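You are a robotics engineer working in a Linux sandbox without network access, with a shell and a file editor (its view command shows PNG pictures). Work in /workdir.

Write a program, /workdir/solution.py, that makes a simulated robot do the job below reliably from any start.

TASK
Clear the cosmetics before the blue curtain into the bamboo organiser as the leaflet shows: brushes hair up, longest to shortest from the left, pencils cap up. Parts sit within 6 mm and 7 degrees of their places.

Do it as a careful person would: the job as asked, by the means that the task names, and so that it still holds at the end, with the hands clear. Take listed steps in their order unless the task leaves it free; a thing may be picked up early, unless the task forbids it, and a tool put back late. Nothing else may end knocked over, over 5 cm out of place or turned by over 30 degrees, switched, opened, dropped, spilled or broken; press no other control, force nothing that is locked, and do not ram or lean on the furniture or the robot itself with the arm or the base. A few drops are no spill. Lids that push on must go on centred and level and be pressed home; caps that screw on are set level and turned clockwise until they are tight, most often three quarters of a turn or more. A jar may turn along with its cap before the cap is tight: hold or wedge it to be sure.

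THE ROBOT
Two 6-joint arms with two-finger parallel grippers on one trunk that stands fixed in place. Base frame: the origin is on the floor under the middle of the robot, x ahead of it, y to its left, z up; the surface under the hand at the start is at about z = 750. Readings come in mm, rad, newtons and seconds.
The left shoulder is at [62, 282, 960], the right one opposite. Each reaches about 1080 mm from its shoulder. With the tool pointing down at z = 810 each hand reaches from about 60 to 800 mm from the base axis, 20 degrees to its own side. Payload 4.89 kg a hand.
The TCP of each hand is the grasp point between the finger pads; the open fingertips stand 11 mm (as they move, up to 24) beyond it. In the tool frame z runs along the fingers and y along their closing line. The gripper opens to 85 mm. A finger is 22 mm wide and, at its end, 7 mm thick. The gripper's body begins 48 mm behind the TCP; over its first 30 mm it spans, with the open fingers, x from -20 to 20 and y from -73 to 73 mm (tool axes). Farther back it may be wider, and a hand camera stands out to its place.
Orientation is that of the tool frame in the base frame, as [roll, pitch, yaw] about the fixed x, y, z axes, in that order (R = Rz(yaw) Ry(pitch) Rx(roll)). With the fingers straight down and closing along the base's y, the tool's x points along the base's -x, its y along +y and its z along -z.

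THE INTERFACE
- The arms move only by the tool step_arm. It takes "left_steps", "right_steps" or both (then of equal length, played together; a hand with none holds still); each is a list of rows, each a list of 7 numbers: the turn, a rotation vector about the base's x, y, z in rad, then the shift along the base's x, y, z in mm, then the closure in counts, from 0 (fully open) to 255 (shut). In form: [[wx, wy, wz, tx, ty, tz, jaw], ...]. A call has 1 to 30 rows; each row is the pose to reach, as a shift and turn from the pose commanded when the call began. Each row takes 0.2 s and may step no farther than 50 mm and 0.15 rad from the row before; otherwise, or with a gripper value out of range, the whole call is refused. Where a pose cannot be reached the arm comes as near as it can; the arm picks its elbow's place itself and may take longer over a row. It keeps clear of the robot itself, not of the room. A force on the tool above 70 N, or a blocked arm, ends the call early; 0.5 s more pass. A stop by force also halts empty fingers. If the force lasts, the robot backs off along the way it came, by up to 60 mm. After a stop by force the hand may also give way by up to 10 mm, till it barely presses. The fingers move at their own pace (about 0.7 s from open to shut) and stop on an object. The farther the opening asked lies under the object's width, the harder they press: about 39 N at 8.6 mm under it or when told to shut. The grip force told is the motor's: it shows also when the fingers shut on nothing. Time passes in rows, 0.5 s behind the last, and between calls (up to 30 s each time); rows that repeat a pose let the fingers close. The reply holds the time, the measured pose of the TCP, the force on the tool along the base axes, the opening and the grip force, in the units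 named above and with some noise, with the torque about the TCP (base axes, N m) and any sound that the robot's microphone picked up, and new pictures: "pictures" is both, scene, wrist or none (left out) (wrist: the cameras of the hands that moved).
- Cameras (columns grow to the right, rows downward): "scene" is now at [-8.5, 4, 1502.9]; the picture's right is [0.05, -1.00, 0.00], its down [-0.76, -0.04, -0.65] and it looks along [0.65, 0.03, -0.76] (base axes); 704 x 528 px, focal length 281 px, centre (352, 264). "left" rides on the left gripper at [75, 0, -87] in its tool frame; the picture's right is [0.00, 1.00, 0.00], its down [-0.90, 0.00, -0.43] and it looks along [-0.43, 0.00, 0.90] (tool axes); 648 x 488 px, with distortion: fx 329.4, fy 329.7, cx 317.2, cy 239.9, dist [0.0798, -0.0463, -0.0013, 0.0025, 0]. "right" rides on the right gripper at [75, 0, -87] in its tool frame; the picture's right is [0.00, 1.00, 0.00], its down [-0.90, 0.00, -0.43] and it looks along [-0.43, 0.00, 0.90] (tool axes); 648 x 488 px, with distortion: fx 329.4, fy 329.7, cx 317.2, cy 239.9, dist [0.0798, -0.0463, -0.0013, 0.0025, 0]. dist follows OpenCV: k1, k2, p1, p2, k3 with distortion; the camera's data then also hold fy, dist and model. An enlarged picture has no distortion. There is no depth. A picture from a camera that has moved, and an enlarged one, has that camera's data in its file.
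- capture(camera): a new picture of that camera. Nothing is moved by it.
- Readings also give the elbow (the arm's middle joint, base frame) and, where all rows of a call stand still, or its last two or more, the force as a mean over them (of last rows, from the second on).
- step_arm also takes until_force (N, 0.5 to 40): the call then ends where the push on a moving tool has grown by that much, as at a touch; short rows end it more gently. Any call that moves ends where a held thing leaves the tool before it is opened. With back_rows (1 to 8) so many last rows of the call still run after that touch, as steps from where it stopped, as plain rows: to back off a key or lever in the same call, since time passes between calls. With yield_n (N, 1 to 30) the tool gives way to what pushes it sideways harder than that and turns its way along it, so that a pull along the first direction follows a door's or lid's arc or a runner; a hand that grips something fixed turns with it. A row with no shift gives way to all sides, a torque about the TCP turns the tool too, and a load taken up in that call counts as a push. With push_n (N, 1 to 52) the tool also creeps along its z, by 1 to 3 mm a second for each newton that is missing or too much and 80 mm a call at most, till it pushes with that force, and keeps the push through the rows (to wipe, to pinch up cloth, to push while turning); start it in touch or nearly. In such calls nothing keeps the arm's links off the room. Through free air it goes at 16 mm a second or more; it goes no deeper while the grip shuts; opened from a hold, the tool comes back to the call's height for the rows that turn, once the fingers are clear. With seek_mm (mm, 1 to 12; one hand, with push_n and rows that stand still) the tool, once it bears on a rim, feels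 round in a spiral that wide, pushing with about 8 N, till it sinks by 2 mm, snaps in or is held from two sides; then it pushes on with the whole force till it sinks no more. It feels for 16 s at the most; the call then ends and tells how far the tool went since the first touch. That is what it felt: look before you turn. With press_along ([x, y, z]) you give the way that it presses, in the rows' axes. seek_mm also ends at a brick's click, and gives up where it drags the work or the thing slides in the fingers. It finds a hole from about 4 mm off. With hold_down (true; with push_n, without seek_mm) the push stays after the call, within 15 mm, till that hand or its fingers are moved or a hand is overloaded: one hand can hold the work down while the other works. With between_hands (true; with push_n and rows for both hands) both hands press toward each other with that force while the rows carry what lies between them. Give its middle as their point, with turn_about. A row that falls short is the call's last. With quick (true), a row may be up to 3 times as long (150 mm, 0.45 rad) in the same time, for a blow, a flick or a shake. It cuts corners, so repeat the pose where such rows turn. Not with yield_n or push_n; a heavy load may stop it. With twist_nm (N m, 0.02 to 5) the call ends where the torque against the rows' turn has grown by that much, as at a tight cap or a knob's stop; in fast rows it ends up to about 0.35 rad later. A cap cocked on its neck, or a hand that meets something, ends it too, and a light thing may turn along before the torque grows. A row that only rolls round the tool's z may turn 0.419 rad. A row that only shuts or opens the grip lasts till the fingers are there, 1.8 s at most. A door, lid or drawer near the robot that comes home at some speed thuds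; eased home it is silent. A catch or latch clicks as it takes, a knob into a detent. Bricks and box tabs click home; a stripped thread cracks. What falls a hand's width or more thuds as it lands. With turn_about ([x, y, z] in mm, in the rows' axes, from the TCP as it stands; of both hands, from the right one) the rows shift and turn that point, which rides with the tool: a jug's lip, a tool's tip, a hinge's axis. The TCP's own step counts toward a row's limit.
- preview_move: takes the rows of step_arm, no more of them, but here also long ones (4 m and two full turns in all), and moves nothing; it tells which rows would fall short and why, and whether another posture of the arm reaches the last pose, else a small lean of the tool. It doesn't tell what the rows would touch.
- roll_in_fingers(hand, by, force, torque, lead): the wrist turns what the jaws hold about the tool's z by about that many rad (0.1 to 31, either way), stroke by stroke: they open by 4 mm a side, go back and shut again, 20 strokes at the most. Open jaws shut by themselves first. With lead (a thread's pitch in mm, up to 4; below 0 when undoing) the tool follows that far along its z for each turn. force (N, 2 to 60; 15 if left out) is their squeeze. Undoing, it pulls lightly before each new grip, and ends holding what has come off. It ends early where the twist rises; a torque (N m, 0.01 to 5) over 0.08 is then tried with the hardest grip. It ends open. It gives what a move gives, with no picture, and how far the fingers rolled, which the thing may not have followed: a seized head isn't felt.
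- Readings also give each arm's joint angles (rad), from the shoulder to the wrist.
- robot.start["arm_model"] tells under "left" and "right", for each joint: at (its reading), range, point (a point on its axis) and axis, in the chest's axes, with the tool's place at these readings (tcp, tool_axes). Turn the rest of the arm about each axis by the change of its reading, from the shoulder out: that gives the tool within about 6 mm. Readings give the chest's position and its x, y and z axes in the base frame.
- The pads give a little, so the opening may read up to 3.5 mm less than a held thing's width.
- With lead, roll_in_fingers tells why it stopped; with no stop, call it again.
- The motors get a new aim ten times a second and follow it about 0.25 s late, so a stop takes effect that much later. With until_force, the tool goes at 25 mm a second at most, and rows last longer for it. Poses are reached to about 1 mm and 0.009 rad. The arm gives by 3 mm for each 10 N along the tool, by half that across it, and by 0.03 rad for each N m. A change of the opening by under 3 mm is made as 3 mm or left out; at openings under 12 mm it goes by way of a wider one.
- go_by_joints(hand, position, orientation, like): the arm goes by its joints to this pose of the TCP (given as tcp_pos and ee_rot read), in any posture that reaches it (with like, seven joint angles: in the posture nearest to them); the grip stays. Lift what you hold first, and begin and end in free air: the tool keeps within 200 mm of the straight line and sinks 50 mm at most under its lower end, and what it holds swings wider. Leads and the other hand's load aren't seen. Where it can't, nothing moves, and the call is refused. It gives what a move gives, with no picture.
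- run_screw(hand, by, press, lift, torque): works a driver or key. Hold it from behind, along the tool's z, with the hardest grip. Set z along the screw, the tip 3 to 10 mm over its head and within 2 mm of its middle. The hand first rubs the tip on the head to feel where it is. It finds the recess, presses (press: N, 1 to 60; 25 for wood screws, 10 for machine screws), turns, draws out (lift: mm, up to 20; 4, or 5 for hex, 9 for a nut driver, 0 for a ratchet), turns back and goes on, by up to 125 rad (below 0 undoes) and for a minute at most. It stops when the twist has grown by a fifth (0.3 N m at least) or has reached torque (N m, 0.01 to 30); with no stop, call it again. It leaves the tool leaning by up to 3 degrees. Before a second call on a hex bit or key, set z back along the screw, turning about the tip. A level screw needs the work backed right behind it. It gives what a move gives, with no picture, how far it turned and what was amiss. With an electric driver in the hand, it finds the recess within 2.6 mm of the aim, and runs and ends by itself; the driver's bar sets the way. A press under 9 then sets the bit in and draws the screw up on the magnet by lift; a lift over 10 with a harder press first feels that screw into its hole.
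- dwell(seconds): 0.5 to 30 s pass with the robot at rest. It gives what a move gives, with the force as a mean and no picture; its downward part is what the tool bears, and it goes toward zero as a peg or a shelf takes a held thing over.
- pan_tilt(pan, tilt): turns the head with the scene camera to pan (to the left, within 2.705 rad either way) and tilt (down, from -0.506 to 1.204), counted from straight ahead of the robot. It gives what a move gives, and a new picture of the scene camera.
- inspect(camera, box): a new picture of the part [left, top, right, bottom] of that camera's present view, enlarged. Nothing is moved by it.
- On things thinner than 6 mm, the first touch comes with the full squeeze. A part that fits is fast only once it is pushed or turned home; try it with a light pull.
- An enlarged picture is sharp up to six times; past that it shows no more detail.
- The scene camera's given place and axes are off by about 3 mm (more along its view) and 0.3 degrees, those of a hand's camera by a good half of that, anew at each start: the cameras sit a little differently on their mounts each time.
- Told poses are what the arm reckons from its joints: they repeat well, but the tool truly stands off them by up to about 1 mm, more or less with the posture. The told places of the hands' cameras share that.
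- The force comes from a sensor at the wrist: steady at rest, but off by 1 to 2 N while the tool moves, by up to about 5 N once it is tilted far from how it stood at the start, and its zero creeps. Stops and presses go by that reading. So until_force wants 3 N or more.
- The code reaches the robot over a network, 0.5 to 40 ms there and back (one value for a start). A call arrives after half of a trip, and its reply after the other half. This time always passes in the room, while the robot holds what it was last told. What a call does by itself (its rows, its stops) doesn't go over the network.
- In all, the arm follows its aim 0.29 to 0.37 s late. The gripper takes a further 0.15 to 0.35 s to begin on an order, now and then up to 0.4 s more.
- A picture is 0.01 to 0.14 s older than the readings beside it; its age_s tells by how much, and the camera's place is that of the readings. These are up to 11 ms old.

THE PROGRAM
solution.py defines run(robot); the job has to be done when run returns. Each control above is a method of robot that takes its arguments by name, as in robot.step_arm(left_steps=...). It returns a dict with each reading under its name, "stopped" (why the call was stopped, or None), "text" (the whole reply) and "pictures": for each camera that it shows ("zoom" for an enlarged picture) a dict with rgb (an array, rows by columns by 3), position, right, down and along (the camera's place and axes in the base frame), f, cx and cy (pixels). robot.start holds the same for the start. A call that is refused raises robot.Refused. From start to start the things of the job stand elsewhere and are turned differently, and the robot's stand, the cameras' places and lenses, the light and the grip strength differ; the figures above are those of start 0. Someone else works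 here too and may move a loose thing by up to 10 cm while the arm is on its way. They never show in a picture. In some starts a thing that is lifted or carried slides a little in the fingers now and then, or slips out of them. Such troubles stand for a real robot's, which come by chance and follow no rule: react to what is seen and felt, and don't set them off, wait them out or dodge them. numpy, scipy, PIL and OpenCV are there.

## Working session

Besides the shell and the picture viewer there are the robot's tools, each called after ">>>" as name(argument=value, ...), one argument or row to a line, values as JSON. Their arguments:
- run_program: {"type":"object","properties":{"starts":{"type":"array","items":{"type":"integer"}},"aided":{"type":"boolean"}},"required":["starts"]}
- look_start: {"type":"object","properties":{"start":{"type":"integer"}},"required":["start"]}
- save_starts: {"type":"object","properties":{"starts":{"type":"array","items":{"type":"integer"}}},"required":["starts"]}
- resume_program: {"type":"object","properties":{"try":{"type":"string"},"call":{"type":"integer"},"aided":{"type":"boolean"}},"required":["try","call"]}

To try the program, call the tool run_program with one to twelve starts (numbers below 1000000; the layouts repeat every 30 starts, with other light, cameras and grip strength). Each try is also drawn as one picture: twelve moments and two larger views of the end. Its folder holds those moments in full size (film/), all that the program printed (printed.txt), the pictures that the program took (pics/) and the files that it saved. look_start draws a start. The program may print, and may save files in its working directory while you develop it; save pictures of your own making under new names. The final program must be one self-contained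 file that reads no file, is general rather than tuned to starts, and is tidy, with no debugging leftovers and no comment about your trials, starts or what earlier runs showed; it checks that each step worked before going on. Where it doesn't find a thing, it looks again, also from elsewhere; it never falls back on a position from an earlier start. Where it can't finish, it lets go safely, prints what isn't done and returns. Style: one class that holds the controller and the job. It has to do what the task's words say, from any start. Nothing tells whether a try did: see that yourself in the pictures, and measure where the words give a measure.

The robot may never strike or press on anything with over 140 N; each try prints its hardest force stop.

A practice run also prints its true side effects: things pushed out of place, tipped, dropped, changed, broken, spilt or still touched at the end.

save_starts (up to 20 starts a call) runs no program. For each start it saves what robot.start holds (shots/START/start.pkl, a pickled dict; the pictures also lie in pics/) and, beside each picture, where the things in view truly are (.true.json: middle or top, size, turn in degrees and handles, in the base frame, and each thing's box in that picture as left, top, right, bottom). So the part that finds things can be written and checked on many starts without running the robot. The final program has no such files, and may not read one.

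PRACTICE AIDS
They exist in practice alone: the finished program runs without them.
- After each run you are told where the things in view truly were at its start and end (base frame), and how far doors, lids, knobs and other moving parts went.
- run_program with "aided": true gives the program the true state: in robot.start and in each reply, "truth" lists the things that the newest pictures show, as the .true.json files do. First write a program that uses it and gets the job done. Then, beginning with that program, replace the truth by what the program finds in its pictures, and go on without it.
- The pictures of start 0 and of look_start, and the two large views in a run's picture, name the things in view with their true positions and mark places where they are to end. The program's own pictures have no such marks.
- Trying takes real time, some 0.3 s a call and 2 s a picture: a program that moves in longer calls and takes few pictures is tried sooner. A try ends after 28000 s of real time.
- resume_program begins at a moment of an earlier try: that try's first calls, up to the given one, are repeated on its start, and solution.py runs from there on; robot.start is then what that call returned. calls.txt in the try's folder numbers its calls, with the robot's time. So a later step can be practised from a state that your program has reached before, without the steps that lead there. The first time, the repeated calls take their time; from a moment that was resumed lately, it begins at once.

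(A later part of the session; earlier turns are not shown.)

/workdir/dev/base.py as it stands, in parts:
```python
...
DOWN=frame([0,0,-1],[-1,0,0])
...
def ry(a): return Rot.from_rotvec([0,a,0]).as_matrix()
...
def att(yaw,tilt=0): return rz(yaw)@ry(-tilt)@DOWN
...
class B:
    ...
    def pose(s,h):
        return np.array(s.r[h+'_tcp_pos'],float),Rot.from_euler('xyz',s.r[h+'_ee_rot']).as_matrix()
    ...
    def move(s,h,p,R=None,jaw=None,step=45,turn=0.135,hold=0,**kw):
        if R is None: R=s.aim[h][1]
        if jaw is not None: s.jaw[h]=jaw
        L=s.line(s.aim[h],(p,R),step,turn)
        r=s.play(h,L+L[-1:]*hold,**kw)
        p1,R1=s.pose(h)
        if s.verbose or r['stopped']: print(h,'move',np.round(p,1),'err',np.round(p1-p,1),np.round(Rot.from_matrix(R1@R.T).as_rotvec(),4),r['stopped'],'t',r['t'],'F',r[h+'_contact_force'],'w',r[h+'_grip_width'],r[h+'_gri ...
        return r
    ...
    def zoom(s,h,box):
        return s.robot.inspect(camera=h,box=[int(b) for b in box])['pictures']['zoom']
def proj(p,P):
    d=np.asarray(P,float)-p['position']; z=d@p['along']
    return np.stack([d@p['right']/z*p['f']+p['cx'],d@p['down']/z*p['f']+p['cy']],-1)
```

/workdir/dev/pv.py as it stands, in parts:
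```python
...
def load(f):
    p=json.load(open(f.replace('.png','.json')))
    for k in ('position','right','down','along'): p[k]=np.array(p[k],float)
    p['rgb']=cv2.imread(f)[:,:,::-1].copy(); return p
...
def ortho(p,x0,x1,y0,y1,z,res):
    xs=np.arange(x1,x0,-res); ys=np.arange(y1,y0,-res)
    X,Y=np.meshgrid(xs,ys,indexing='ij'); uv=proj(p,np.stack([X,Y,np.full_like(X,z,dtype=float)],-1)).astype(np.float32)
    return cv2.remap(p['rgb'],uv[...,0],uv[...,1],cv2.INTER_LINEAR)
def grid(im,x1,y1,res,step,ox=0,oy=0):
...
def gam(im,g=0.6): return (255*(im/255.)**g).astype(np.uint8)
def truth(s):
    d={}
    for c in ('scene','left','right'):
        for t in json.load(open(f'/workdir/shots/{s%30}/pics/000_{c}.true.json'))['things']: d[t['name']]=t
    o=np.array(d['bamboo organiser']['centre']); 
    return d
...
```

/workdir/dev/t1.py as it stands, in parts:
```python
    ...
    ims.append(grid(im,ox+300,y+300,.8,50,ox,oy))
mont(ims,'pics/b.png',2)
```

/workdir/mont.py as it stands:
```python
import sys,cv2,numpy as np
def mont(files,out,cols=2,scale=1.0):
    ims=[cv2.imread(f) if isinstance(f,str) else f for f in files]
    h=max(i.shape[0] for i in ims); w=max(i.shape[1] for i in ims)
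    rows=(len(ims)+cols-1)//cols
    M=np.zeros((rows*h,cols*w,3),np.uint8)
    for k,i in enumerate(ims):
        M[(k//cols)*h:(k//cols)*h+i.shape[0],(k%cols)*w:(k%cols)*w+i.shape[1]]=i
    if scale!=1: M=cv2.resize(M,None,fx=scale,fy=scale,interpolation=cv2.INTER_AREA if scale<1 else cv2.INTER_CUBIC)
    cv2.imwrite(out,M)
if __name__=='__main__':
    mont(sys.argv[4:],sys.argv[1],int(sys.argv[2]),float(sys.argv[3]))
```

View /workdir/pics/a.png

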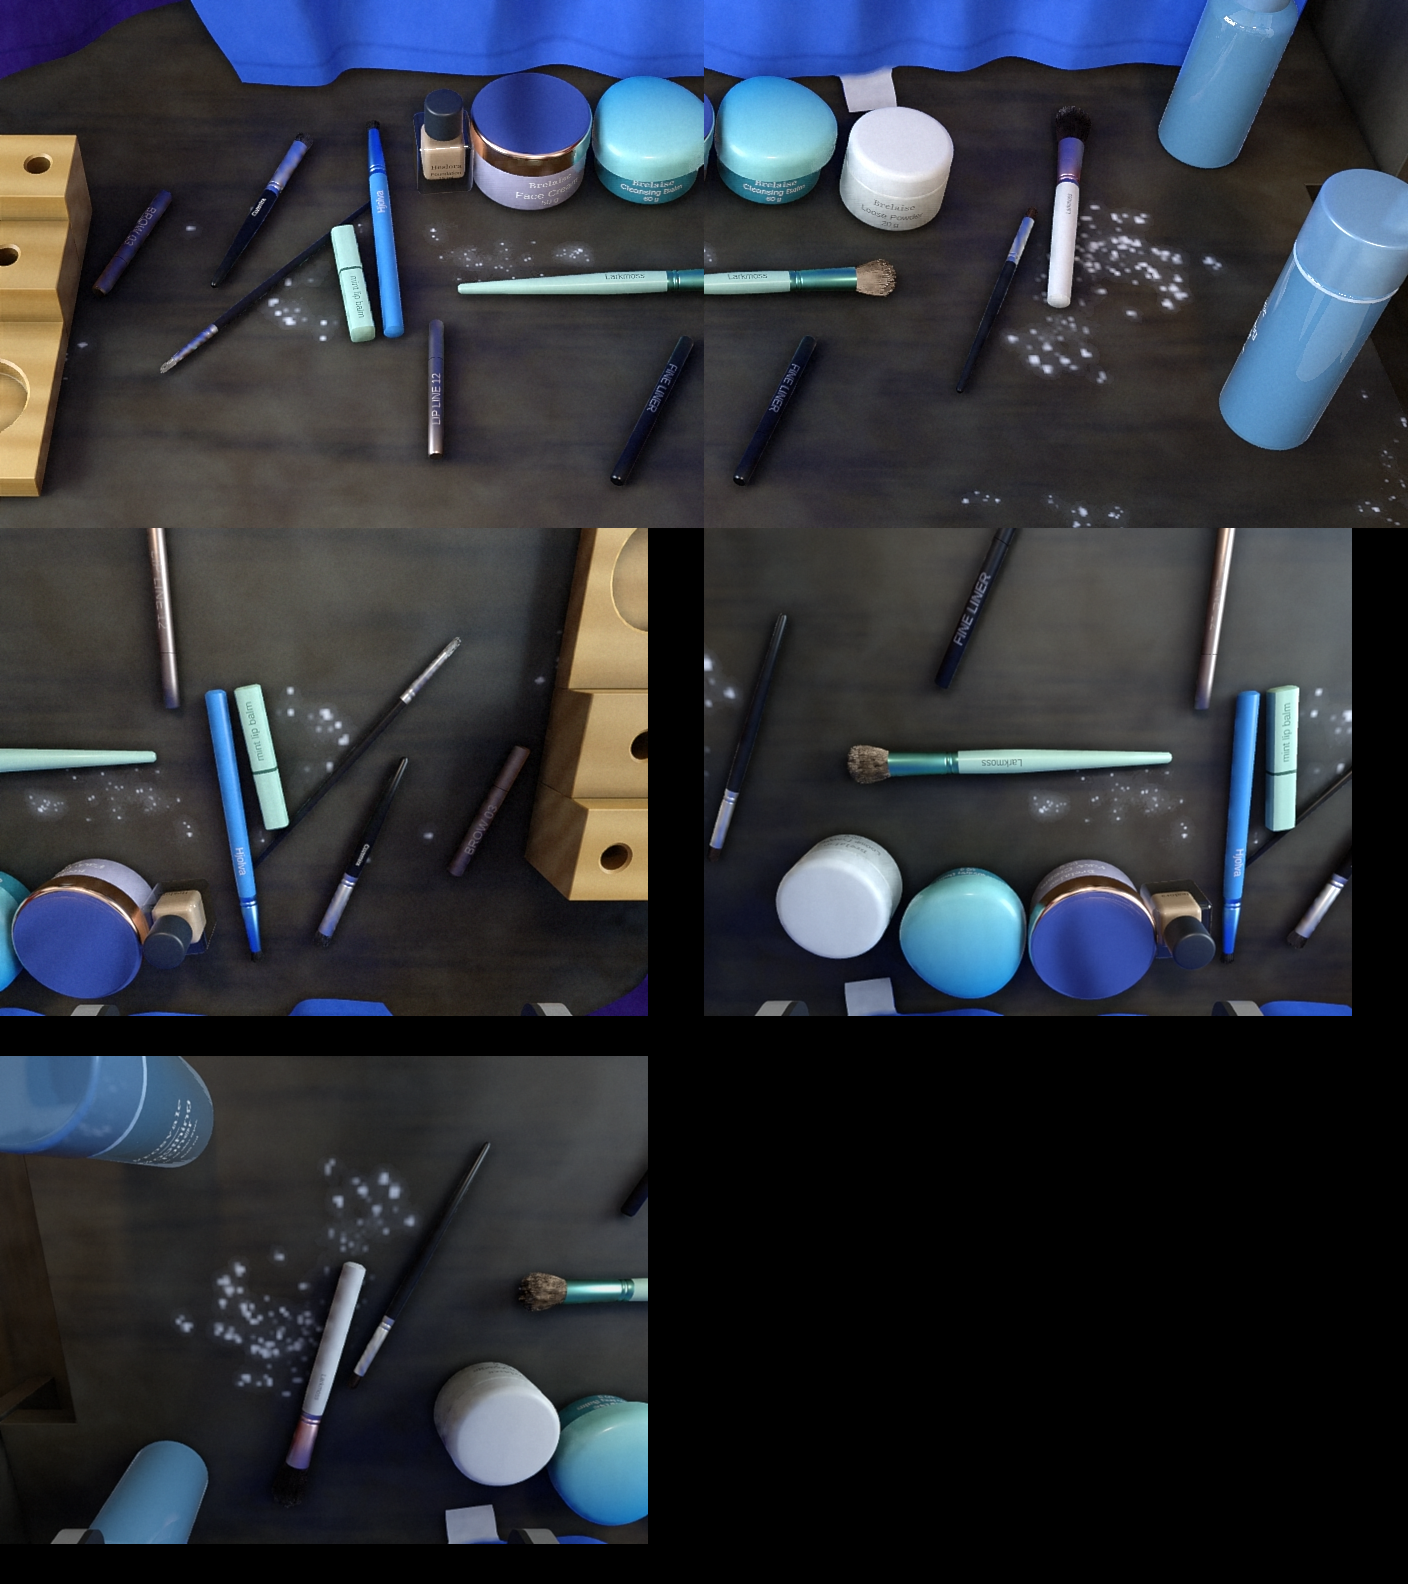

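```bash
cd /workdir; P=runs/011_start0/pics; python3 mont.py pics/a.png 2 1 $P/060_left.png $P/066_left.png $P/069_left.png $P/070_zoom.png $P/073_left.png $P/076_left.png; ls runs/007_start1/pics | grep png
```

```text
000_left.png
000_right.png
000_scene.png
003_zoom.png
004_zoom.png
005_zoom.png
006_zoom.png
007_zoom.png
008_zoom.png
009_zoom.png
010_left.png
012_zoom.png
013_zoom.png
014_zoom.png
015_zoom.png
016_zoom.png
017_zoom.png
019_left.png
020_zoom.png
021_left.png
023_zoom.png
024_left.png
025_zoom.png
026_left.png
027_zoom.png
```

View /workdir/pics/a.png

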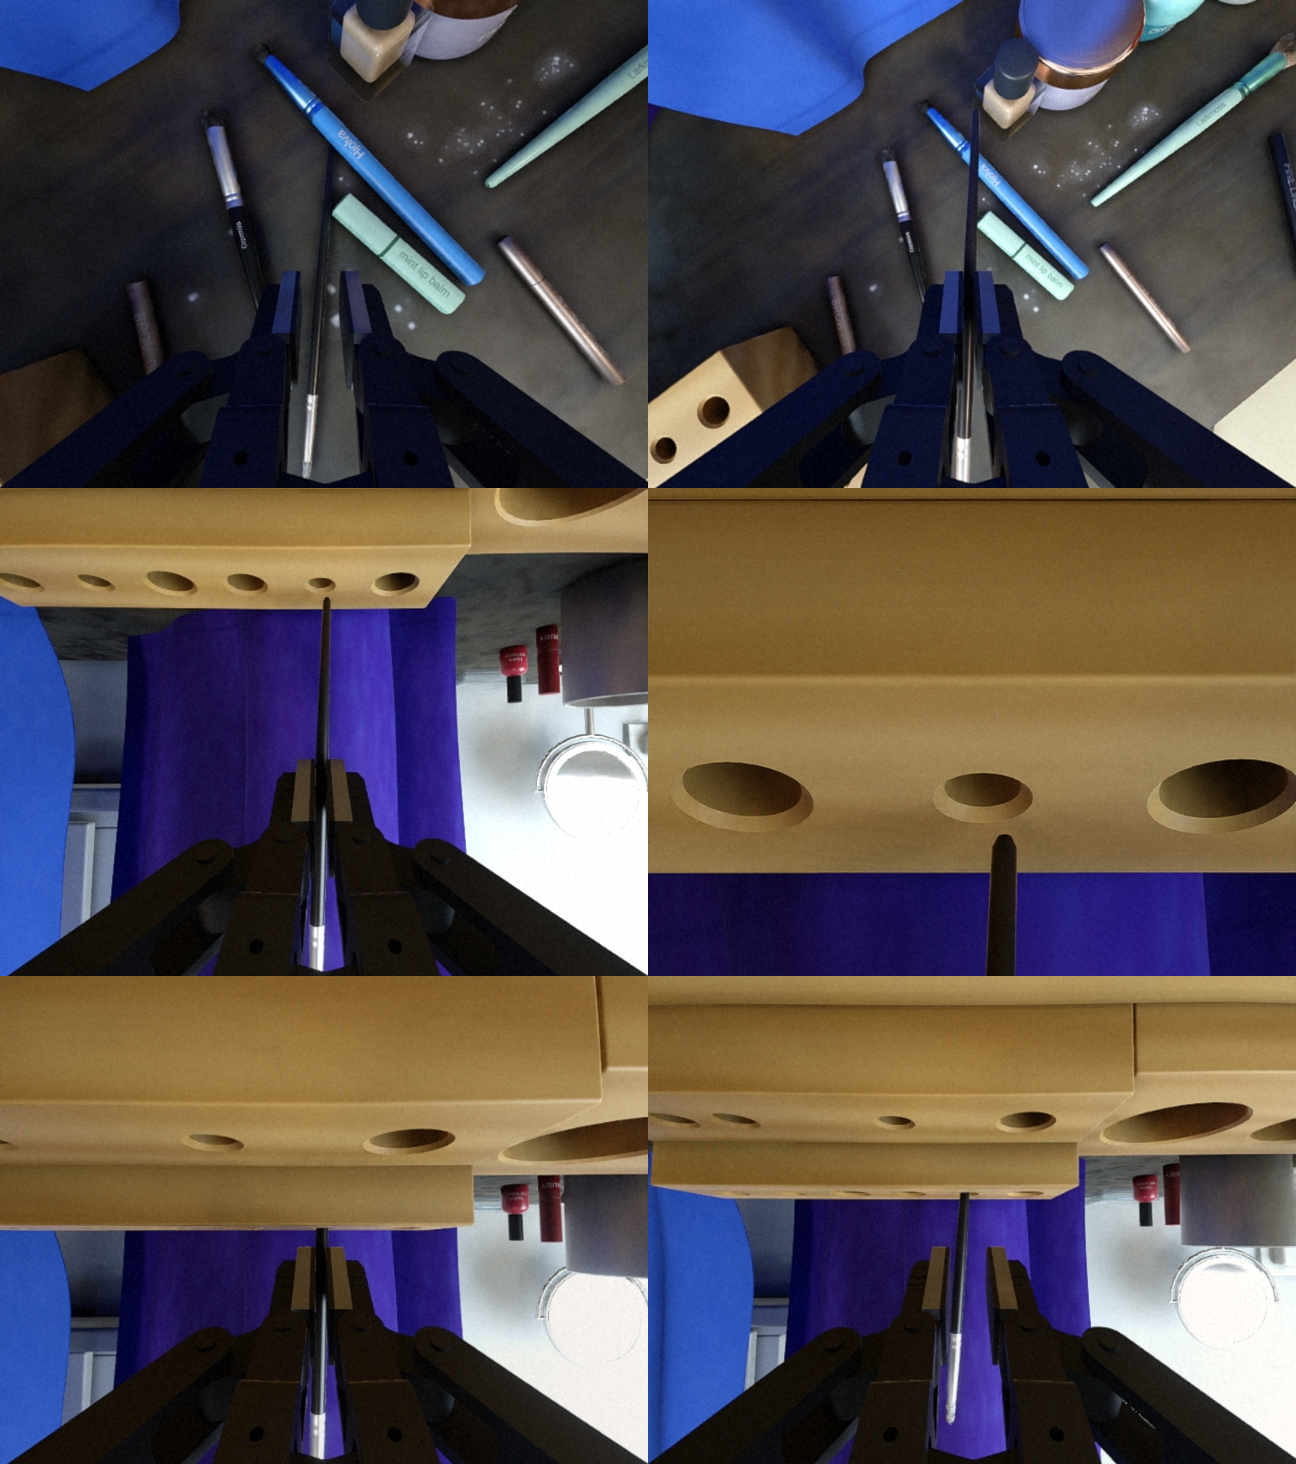

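```bash
cd /workdir; python3 - <<'E'
import sys; sys.path+=['dev']
from pv import *
import pickle
print(json.dumps(truth(0)['cleansing balm jar'])); print(truth(0).keys())
for n in ['face cream jar','cleansing balm jar','face powder jar','foundation bottle','toner bottle','lotion pump bottle']:
    print(n,truth(0)[n]['size'],[int(truth(s)[n]['yaw']) for s in range(30)])
st=pickle.load(open('shots/0/start.pkl','rb')); print(st.keys()); print(st['pictures']['left'].keys()); 
print(json.dumps(st['arm_model']['left'])[:1500])
E
ls runs/010_start1/pics runs/006_start1/pics | grep -c png; cat runs/011_start0/calls.txt | head -5; ls runs/011_start0
```

```text
{"name": "cleansing balm jar", "centre": [698.0, -144.0, 767.0], "size": [64.0, 64.0, 35.0], "yaw": -90.0, "tilt": 0, "foot_top_z": [750.0, 785.0], "box": [398, 141, 438, 175]}
dict_keys(['bamboo organiser', 'face cream jar', 'cleansing balm jar', 'face powder jar', 'foundation bottle', 'toner bottle', 'lotion pump bottle', 'lip balm', 'eyeliner pen', 'eyebrow pencil', 'lip liner', 'powder brush', 'eyeliner brush', 'eyebrow brush', 'blush brush', 'lip brush'])
face cream jar [70.0, 70.0, 41.0] [-70, -60, 2, -70, -70, -70, -70, -77, -70, -87, 5, -79, -70, -70, -70, -76, -70, -70, -94, -70, -70, -70, 171, -70, -70, -70, -70, -70, 11, -71]
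cleansing balm jar [64.0, 64.0, 35.0] [-90, -168, -90, -90, -90, -90, -90, -97, -90, 83, -93, -99, -90, -90, -90, -95, -90, -90, -90, -90, -90, 31, -90, -90, -90, -90, -90, -90, -83, -91]
face powder jar [62.0, 62.0, 39.0] [-100, -100, -100, -46, -100, 108, -100, 179, -100, -100, -115, 148, -100, -100, -100, 22, -100, -100, -100, -100, -100, -94, -100, -100, -100, -100, -100, -100, -75, -100]
foundation bottle [34.0, 34.0, 54.0] [-84, -84, 129, -84, -84, -84, -84, -84, -84, -75, -85, -84, -84, -84, -84, -84, -84, -84, -81, -84, -84, -84, -88, -84, -84, -84, -84, -93, -60, -84]
toner bottle [49.0, 49.0, 154.0] [160, 159, -78, 156, -139, -83, 110, -97, 80, -92, -109, 169, -94, 177, -102, 177, -178, 27, -29, 107, -53, -54, -99, -64, 36, 6, -130, 116, -108, -34]
lotion pump bottle [50.0, 50.0, 144.0] [101, -4, 84, -90, -71, -90, 72, -91, -113, -90, -87, -90, 165, 59, 10, 1, -59, -74, 101, -16, 158, -90, 33, 118, 179, -37, -138, -174, -90, -90]
dict_keys(['stopped', 'text', 't', 'left_tcp_pos', 'left_ee_rot', 'left_contact_force', 'left_wrist_torque', 'left_grip_width', 'left_grip_force', 'left_joint angles', 'left_elbow', 'right_tcp_pos', 'right_ee_rot', 'right_contact_force', 'right_wrist_torque', 'right_grip_width', 'right_grip_force', 'right_joint angles', 'right_elbow', 'chest position', 'chest axes', 'head pan, tilt', 'pictures', 'arm_model'])
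dict_keys(['position', 'right', 'down', 'along', 'f', 'cx', 'cy', 'fy', 'dist', 'model', 'age_s', 'rgb'])
{"at": [-0.01658, 0.22148, 0.0, 1.67761, 1.89909, 1.57062, -0.01658], "range": [[-2.96706, 2.96706], [-1.65806, 1.95477], [0.0, 0.0], [0.03491, 2.86234], [-1.15192, 4.76475], [-2.96706, 2.96706], [-3.05433, 3.05433]], "point": [[60.0, 420.0, 0.0], [62.3, 282.0, 0.0], [62.3, 282.0, 0.0], [153.5, 414.6, 414.6], [524.5, 420.7, 288.2], [526.6, 293.8, 288.2], [626.6, 295.4, 188.2]], "axis": [[0.0, 0.0, -1.0], [-0.0167, 0.9999, 0.0], [0.0, 0.0, 0.0], [-0.0167, 0.9999, 0.0], [0.0167, -0.9999, 0.0], [0.9999, 0.0167, 0.0], [0.0, 0.0001, 1.0]], "slides": [false, false, false, false, false, false, false], "tcp": [626.6, 295.4, 46.2], "tool_axes": [[-1.0, -0.0001, 0.0], [-0.0001, 1.0, -0.0001], [0.0, -0.0001, -1.0]]}
41
1 2.6 s step_arm
2 5.3 s step_arm
3 6.5 s step_arm
4 7.7 s step_arm
5 8.9 s step_arm
calls.txt
film
film.png
pics
printed.txt
solution.py
```

```bash
cd /workdir; P=runs/007_start1/pics; python3 mont.py pics/a.png 4 0.5 $P/00[3-9]_zoom.png $P/01[2-7]_zoom.png $P/02*_zoom.png
```

```text
(no output)
```

View /workdir/pics/a.png

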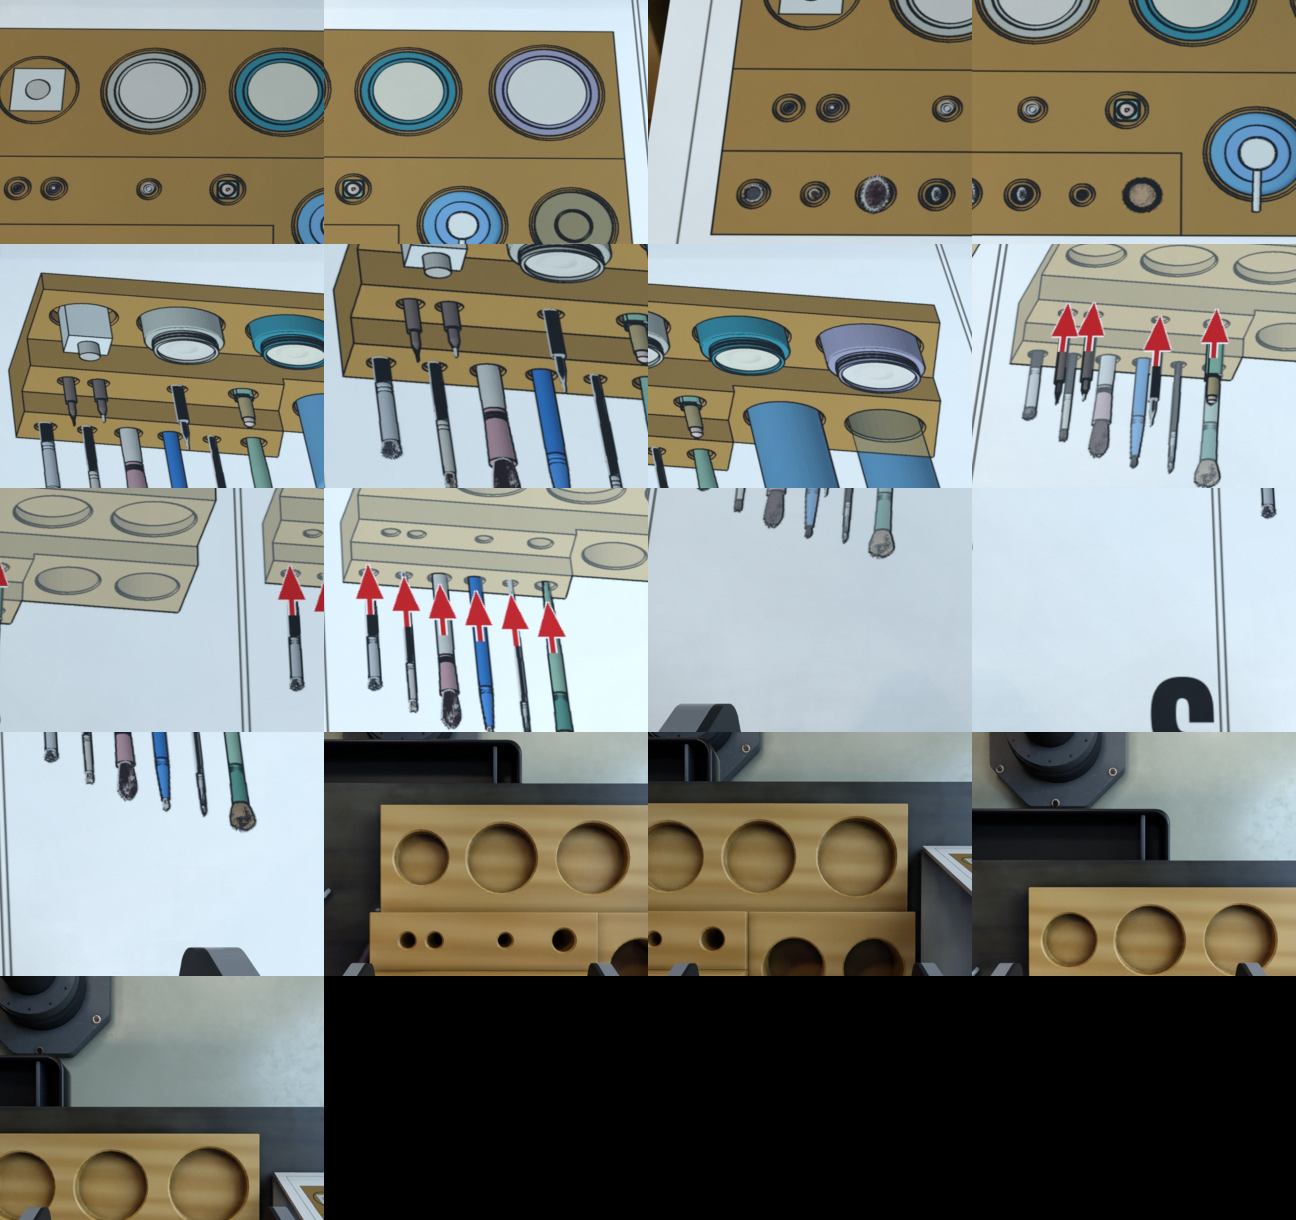

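```bash
cd /workdir; cat dev/base.py > solution.py; cat >> solution.py <<'E'
def run(robot):
    b=B(robot)
    T={t['name']:t for t in robot.start['truth']}
    o=np.array(T['bamboo organiser']['centre']); o[2]=0
    C=np.array([75,0,-87.]); A=np.array([-.43,0,.9])
    def look(h,P,R,dist,half):
        P=np.array(P,float); p=P-R@A*dist*1.0-R@C
        # aim so that P is 18 deg above the optical axis
        d=R@ry(.3)@A; p=P-d*dist-R@C
        b.move(h,[b.aim[h][0][0],b.aim[h][0][1],max(1000,b.aim[h][0][2])])
        b.move(h,[p[0],p[1],max(1000,p[2])],R)
        r=b.move(h,p,R,hold=2,pictures='wrist'); print(p.round(),b.pose(h)[0])
        pic=r['pictures'][h]; u,v=proj({k:np.array(pic[k]) for k in pic if k!='rgb'},P); w=half*330/dist
        b.zoom(h,[max(0,u-w),max(0,v-w*.75),min(647,u+w),min(487,v+w*.75)])
    b.move('left',[400,540,1120],DOWN)
    for n in ('face cream jar','cleansing balm jar','face powder jar','foundation bottle'):
        look('right',T[n]['centre'],att(0,0.1),240,55)
    for n in ('face cream jar','cleansing balm jar','face powder jar','foundation bottle'):
        look('right',T[n]['centre'],att(0,1.05),260,55)
    for n in ('toner bottle','lotion pump bottle'):
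        look('right',T[n]['centre'],att(-0.3,1.2),340,125)
        look('right',np.array(T[n]['centre'])+[0,0,70],att(-.3,0.1),220,55)
    b.move('right',[400,-560,1100],DOWN)
    look('left',o+[92,-260,755],att(0,0.1),220,70)
E
```

```text
(no output)
```

>>> run_program(
  starts=[0],
  aided=true,
)

```text
start 0: the program ran to its end; ended at 59 s after 54 calls; force stops 0; side effects: blue curtain is still touched; picture: runs/012_start0/film.png
truly, at the start (base frame, mm): bamboo organiser middle [562.0, 365.0, 783.0], turned -90.0 degrees; face cream jar middle [696.0, -70.0, 770.0], turned -70.0 degrees; cleansing balm jar middle [698.0, -144.0, 767.0], turned -90.0 degrees; face powder jar middle [676.0, -216.0, 769.0], turned -100.0 degrees; foundation bottle middle [692.0, -18.0, 777.0], turned -84.0 degrees; toner bottle middle [516.0, -398.0, 827.0], turned 160.0 degrees; lotion pump bottle middle [722.0, -418.0, 822.0], turned 101.0 degrees; lip balm middle [599.0, 35.0, 757.0], turned -174.0 degrees; eyeliner pen middle [518.0, -132.0, 754.0], turned -31.0 degrees; eyebrow pencil middle [634.0, 165.0, 755.0], turned 65.0 degrees; lip liner middle [527.0, -12.0, 754.0], turned 178.0 degrees; powder brush middle [601.0, -117.0, 757.0], turned 91.0 degrees; eyeliner brush middle [604.0, 83.0, 753.0], turned -37.0 degrees; eyebrow brush middle [649.0, 19.0, 756.0], turned -85.0 degrees; blush brush middle [665.0, -321.0, 757.0], turned 165.0 degrees; lip brush middle [595.0, -267.0, 753.0], turned 153.0 degrees
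truly, at the end (base frame, mm): bamboo organiser middle [562.0, 365.0, 783.0], turned -90.0 degrees; face cream jar middle [696.0, -70.0, 770.0], turned -70.0 degrees; cleansing balm jar middle [698.0, -144.0, 767.0], turned -90.0 degrees; face powder jar middle [676.0, -216.0, 769.0], turned -100.0 degrees; foundation bottle middle [692.0, -18.0, 777.0], turned -84.0 degrees; toner bottle middle [516.0, -398.0, 827.0], turned 160.0 degrees; lotion pump bottle middle [722.0, -418.0, 822.0], turned 101.0 degrees; lip balm middle [599.0, 35.0, 757.0], turned -174.0 degrees; eyeliner pen middle [518.0, -132.0, 754.0], turned -31.0 degrees; eyebrow pencil middle [634.0, 165.0, 755.0], turned 65.0 degrees; lip liner middle [527.0, -12.0, 754.0], turned 178.0 degrees; powder brush middle [601.0, -117.0, 757.0], turned 91.0 degrees; eyeliner brush middle [604.0, 83.0, 753.0], turned -37.0 degrees; eyebrow brush middle [649.0, 19.0, 756.0], turned -85.0 degrees; blush brush middle [665.0, -321.0, 757.0], turned 165.0 degrees; lip brush middle [595.0, -267.0, 753.0], turned 153.0 degrees
[721. -70. 923.] [721.3 -69.4 923.2]
[ 723. -144.  920.] [ 722.9 -144.3  920.1]
[ 701. -216.  922.] [ 701.3 -216.   922. ]
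[717. -18. 930.] [717.  -17.9 930.3]
[567. -70. 887.] [567.5 -70.  886.7]
[ 569. -144.  884.] [ 569.6 -143.9  883.3]
[ 547. -216.  886.] [ 547.9 -215.8  885.9]
[563. -18. 894.] [563.2 -17.4 894.1]
[ 304. -332.  941.] [ 366.  -256.7  996.6]
[ 545. -407. 1031.] [ 606.9 -330.8 1085.7]
[ 510. -352.  936.] [ 572.1 -276.6  991.3]
right move [ 750.6 -426.8 1025.8] err [52.6 82.2 54.4] [ 0.0488 -0.0194  0.0398] stopped in row 9 (right hand): the arm was blocked; the commanded pose is now the measured one t 51.7 F [-0.4, -0.1, 0.0] w 85.3 0.1
right move [ 750.6 -426.8 1025.8] err [45.7 80.2 51. ] [ 0.05   -0.0226  0.0481] stopped in row 2 (right hand): the arm was blocked (forearm on something outside); the commanded pose is now the measured one t 52.6 F [-0.4, -0.4, -0.1] w 85.3 0.1
[ 751. -427. 1026.] [ 796.3 -346.6 1076.8]
right move [ 400 -560 1100] err [383.1 204.2 -23.7] [ 0.0316 -0.1132 -0.2508] stopped in row 3 (right hand): the arm was blocked; the commanded pose is now the measured one t 53.6 F [0.2, 0.3, 0.0] w 85.3 0.0
[684. 105. 889.] [683.8 104.7 888.6]
```

```bash
cd /workdir; P=runs/012_start0/pics; ls $P | grep zoom.png | tr '\n' ' '; python3 mont.py pics/a.png 4 0.6 $P/*_zoom.png
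```

```text
006_zoom.png 010_zoom.png 015_zoom.png 020_zoom.png 025_zoom.png 029_zoom.png 034_zoom.png 039_zoom.png 044_zoom.png 049_zoom.png 053_zoom.png 058_zoom.png 064_zoom.png 
```

View /workdir/pics/a.png

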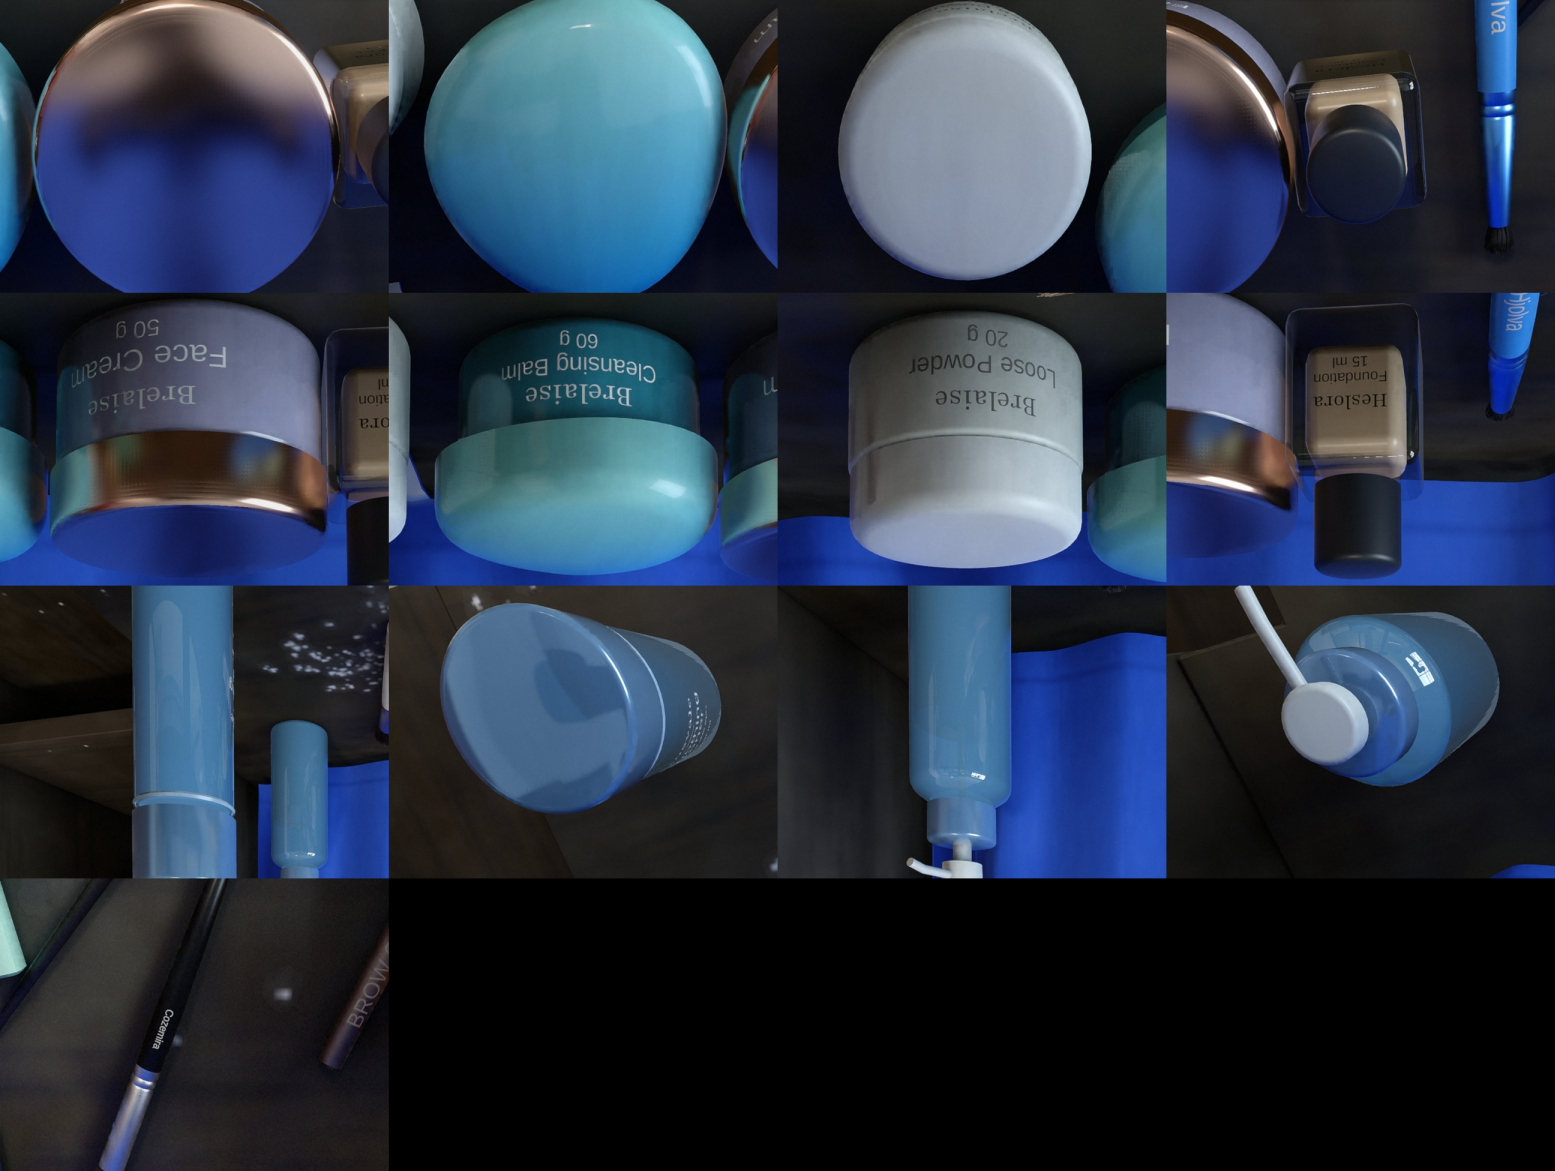

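```bash
cd /workdir; cat > dev/t8.py <<'E'
import sys; sys.path+=['.','dev']
from pv import *; from mont import mont
T=truth(0)
fs=sorted(glob.glob('runs/012_start0/pics/*_zoom.png'))
def side(p,c,H,W,res,step=10):
    c=np.array([c[0],c[1],750.]); v=c-p['position']; v[2]=0; v/=np.linalg.norm(v); n=np.array([v[1],-v[0],0])
    U,V=np.meshgrid(np.arange(-W,W,res),np.arange(H,-10,-res))
    uv=(proj(p,c+U[...,None]*n+V[...,None]*[0,0,1.])-.5).astype(np.float32)
    im=gam(cv2.remap(p['rgb'],uv[...,0],uv[...,1],cv2.INTER_CUBIC),.7)[:,:,::-1].copy()
    for z in range(0,H,step):
        r=int(round((H-z)/res)); im[r,::4]=(0,255,255); cv2.putText(im,str(z),(2,r-2),0,.4,(0,255,255))
    for y in range(-100,100,step):
        k=int(round((y+W)/res))
        if 0<=k<im.shape[1]: im[::4,k]=(0,255,255)
    return im
ims=[side(load(f),T[n]['centre'],90,45,.25) for f,n in zip(fs[4:8],('face cream jar','cleansing balm jar','face powder jar','foundation bottle'))]
mont(ims,'pics/a.png',4)
ws=sorted(glob.glob('runs/012_start0/pics/*_right.png'))
ims=[side(load(ws[9]),T['toner bottle']['centre'],210,45,.3),side(load(ws[11]),T['lotion pump bottle']['centre'],210,50,.3),side(load(fs[10]),T['lotion pump bottle']['centre'],210,50,.3)]
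c=T['cleansing balm jar']['centre']; p=load(ws[2])
ims.append(grid(ortho(p,c[0]-50,c[0]+50,c[1]-50,c[1]+50,792,.25)[:,:,::-1],50,50,.25,10))
mont(ims,'pics/b.png',4)
E
python3 dev/t8.py
```

```text
(no output)
```

View /workdir/pics/a.png

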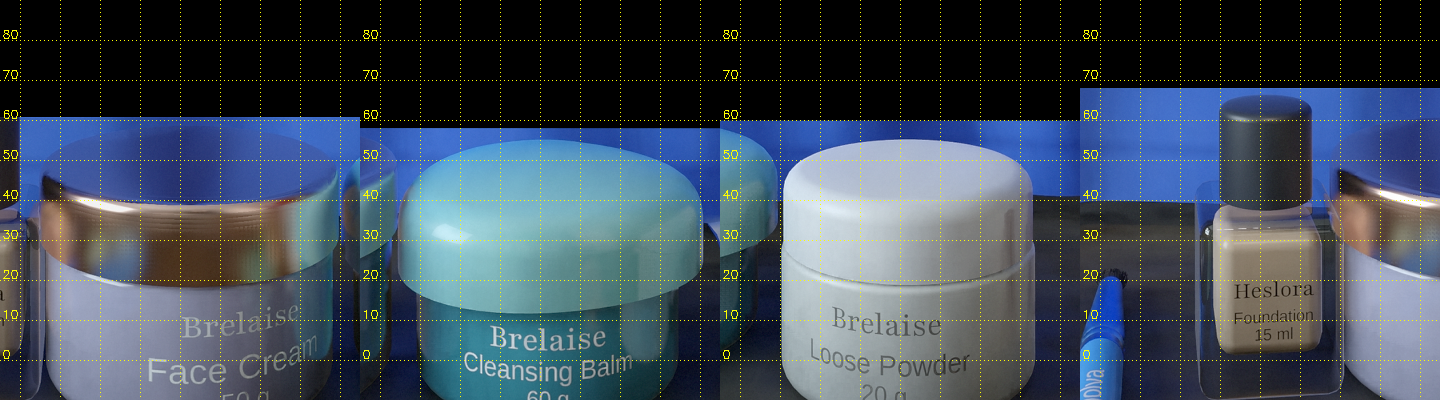

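View /workdir/pics/b.png

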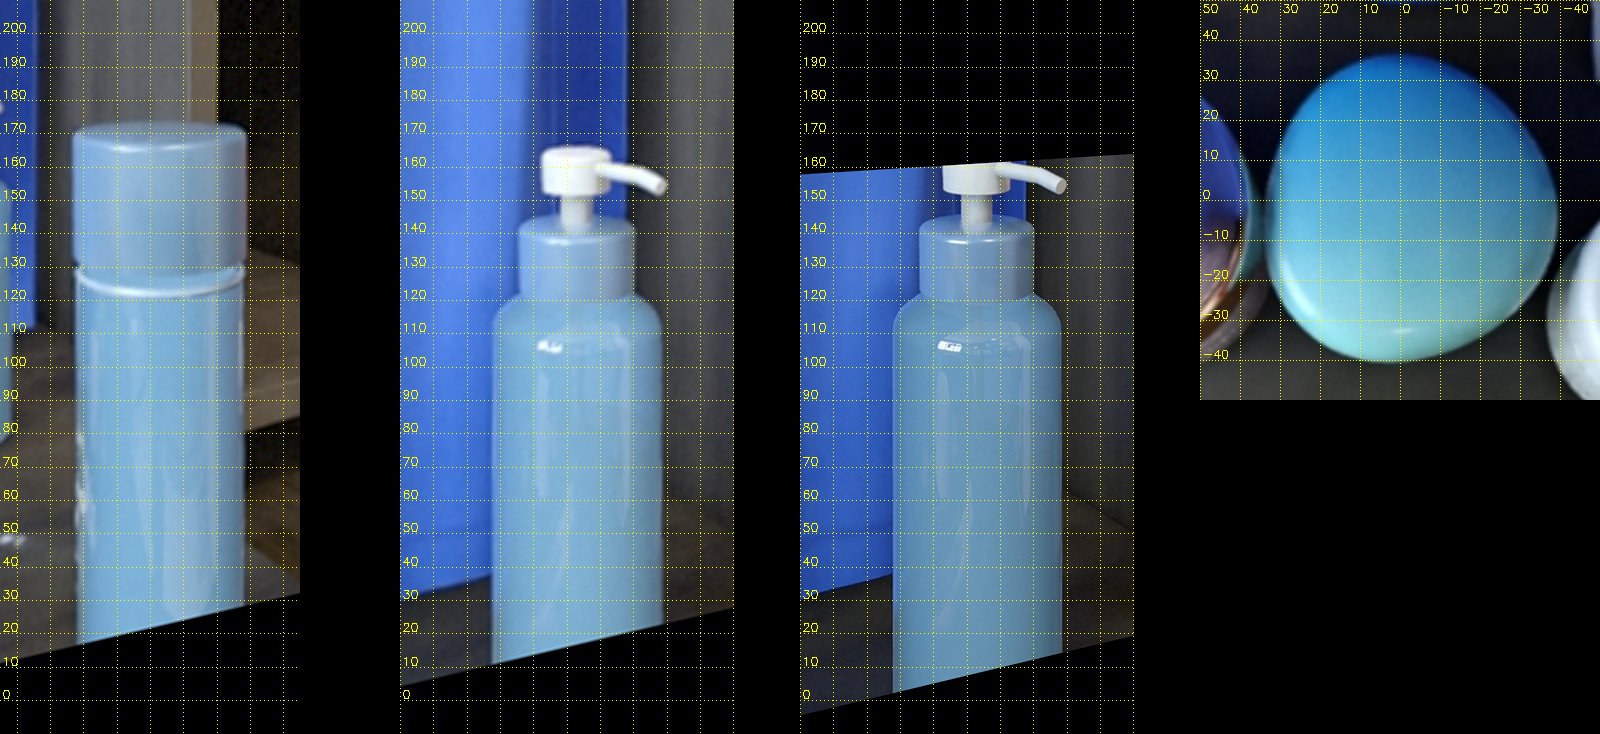

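```bash
cd /workdir
cat dev/t7.py | head -40; cat > dev/t9.py <<'E'
import sys; sys.path+=['.','dev']
from pv import *; from mont import mont
p=load(sorted(glob.glob('runs/012_start0/pics/*_left.png'))[-1])
im=gam(ortho(p,570,730,50,170,754.5,.25))[:,:,::-1]
cv2.imwrite('pics/a.png',grid(im,730,170,.25,20))
E
python3 dev/t9.py
```

```text
import sys; sys.path+=['.','dev']
from pv import *; from mont import mont
T=truth(1); T['short brush']=dict(centre=[738,52,754],yaw=160); OFF['short brush']=180
names=sorted(OFF,key=lambda n:-T[n]['centre'][1])
ims=[]
for n,f in zip(names,sorted(glob.glob('runs/010_start1/pics/*zoom.png'))):
    p=load(f); t=T[n]; res=.125
    im=gam(strip(p,t['centre'],np.radians(t['yaw']+OFF[n]),95,11 if n[:2] in('po','bl') else 8,res,t['centre'][2]),.55)[:,:,::-1].copy()
    for u in range(-90,91,10):
        c=int((u+95)/res); im[:8,c]=(0,255,255); im[-8:,c]=(0,255,255); cv2.putText(im,str(u),(c+2,12),0,.4,(0,255,255))
    cv2.putText(im,n,(2,40),0,.5,(0,255,255)); im[-1]=255
    ims.append(im)
cv2.imwrite('pics/a.png',np.vstack(ims))
```

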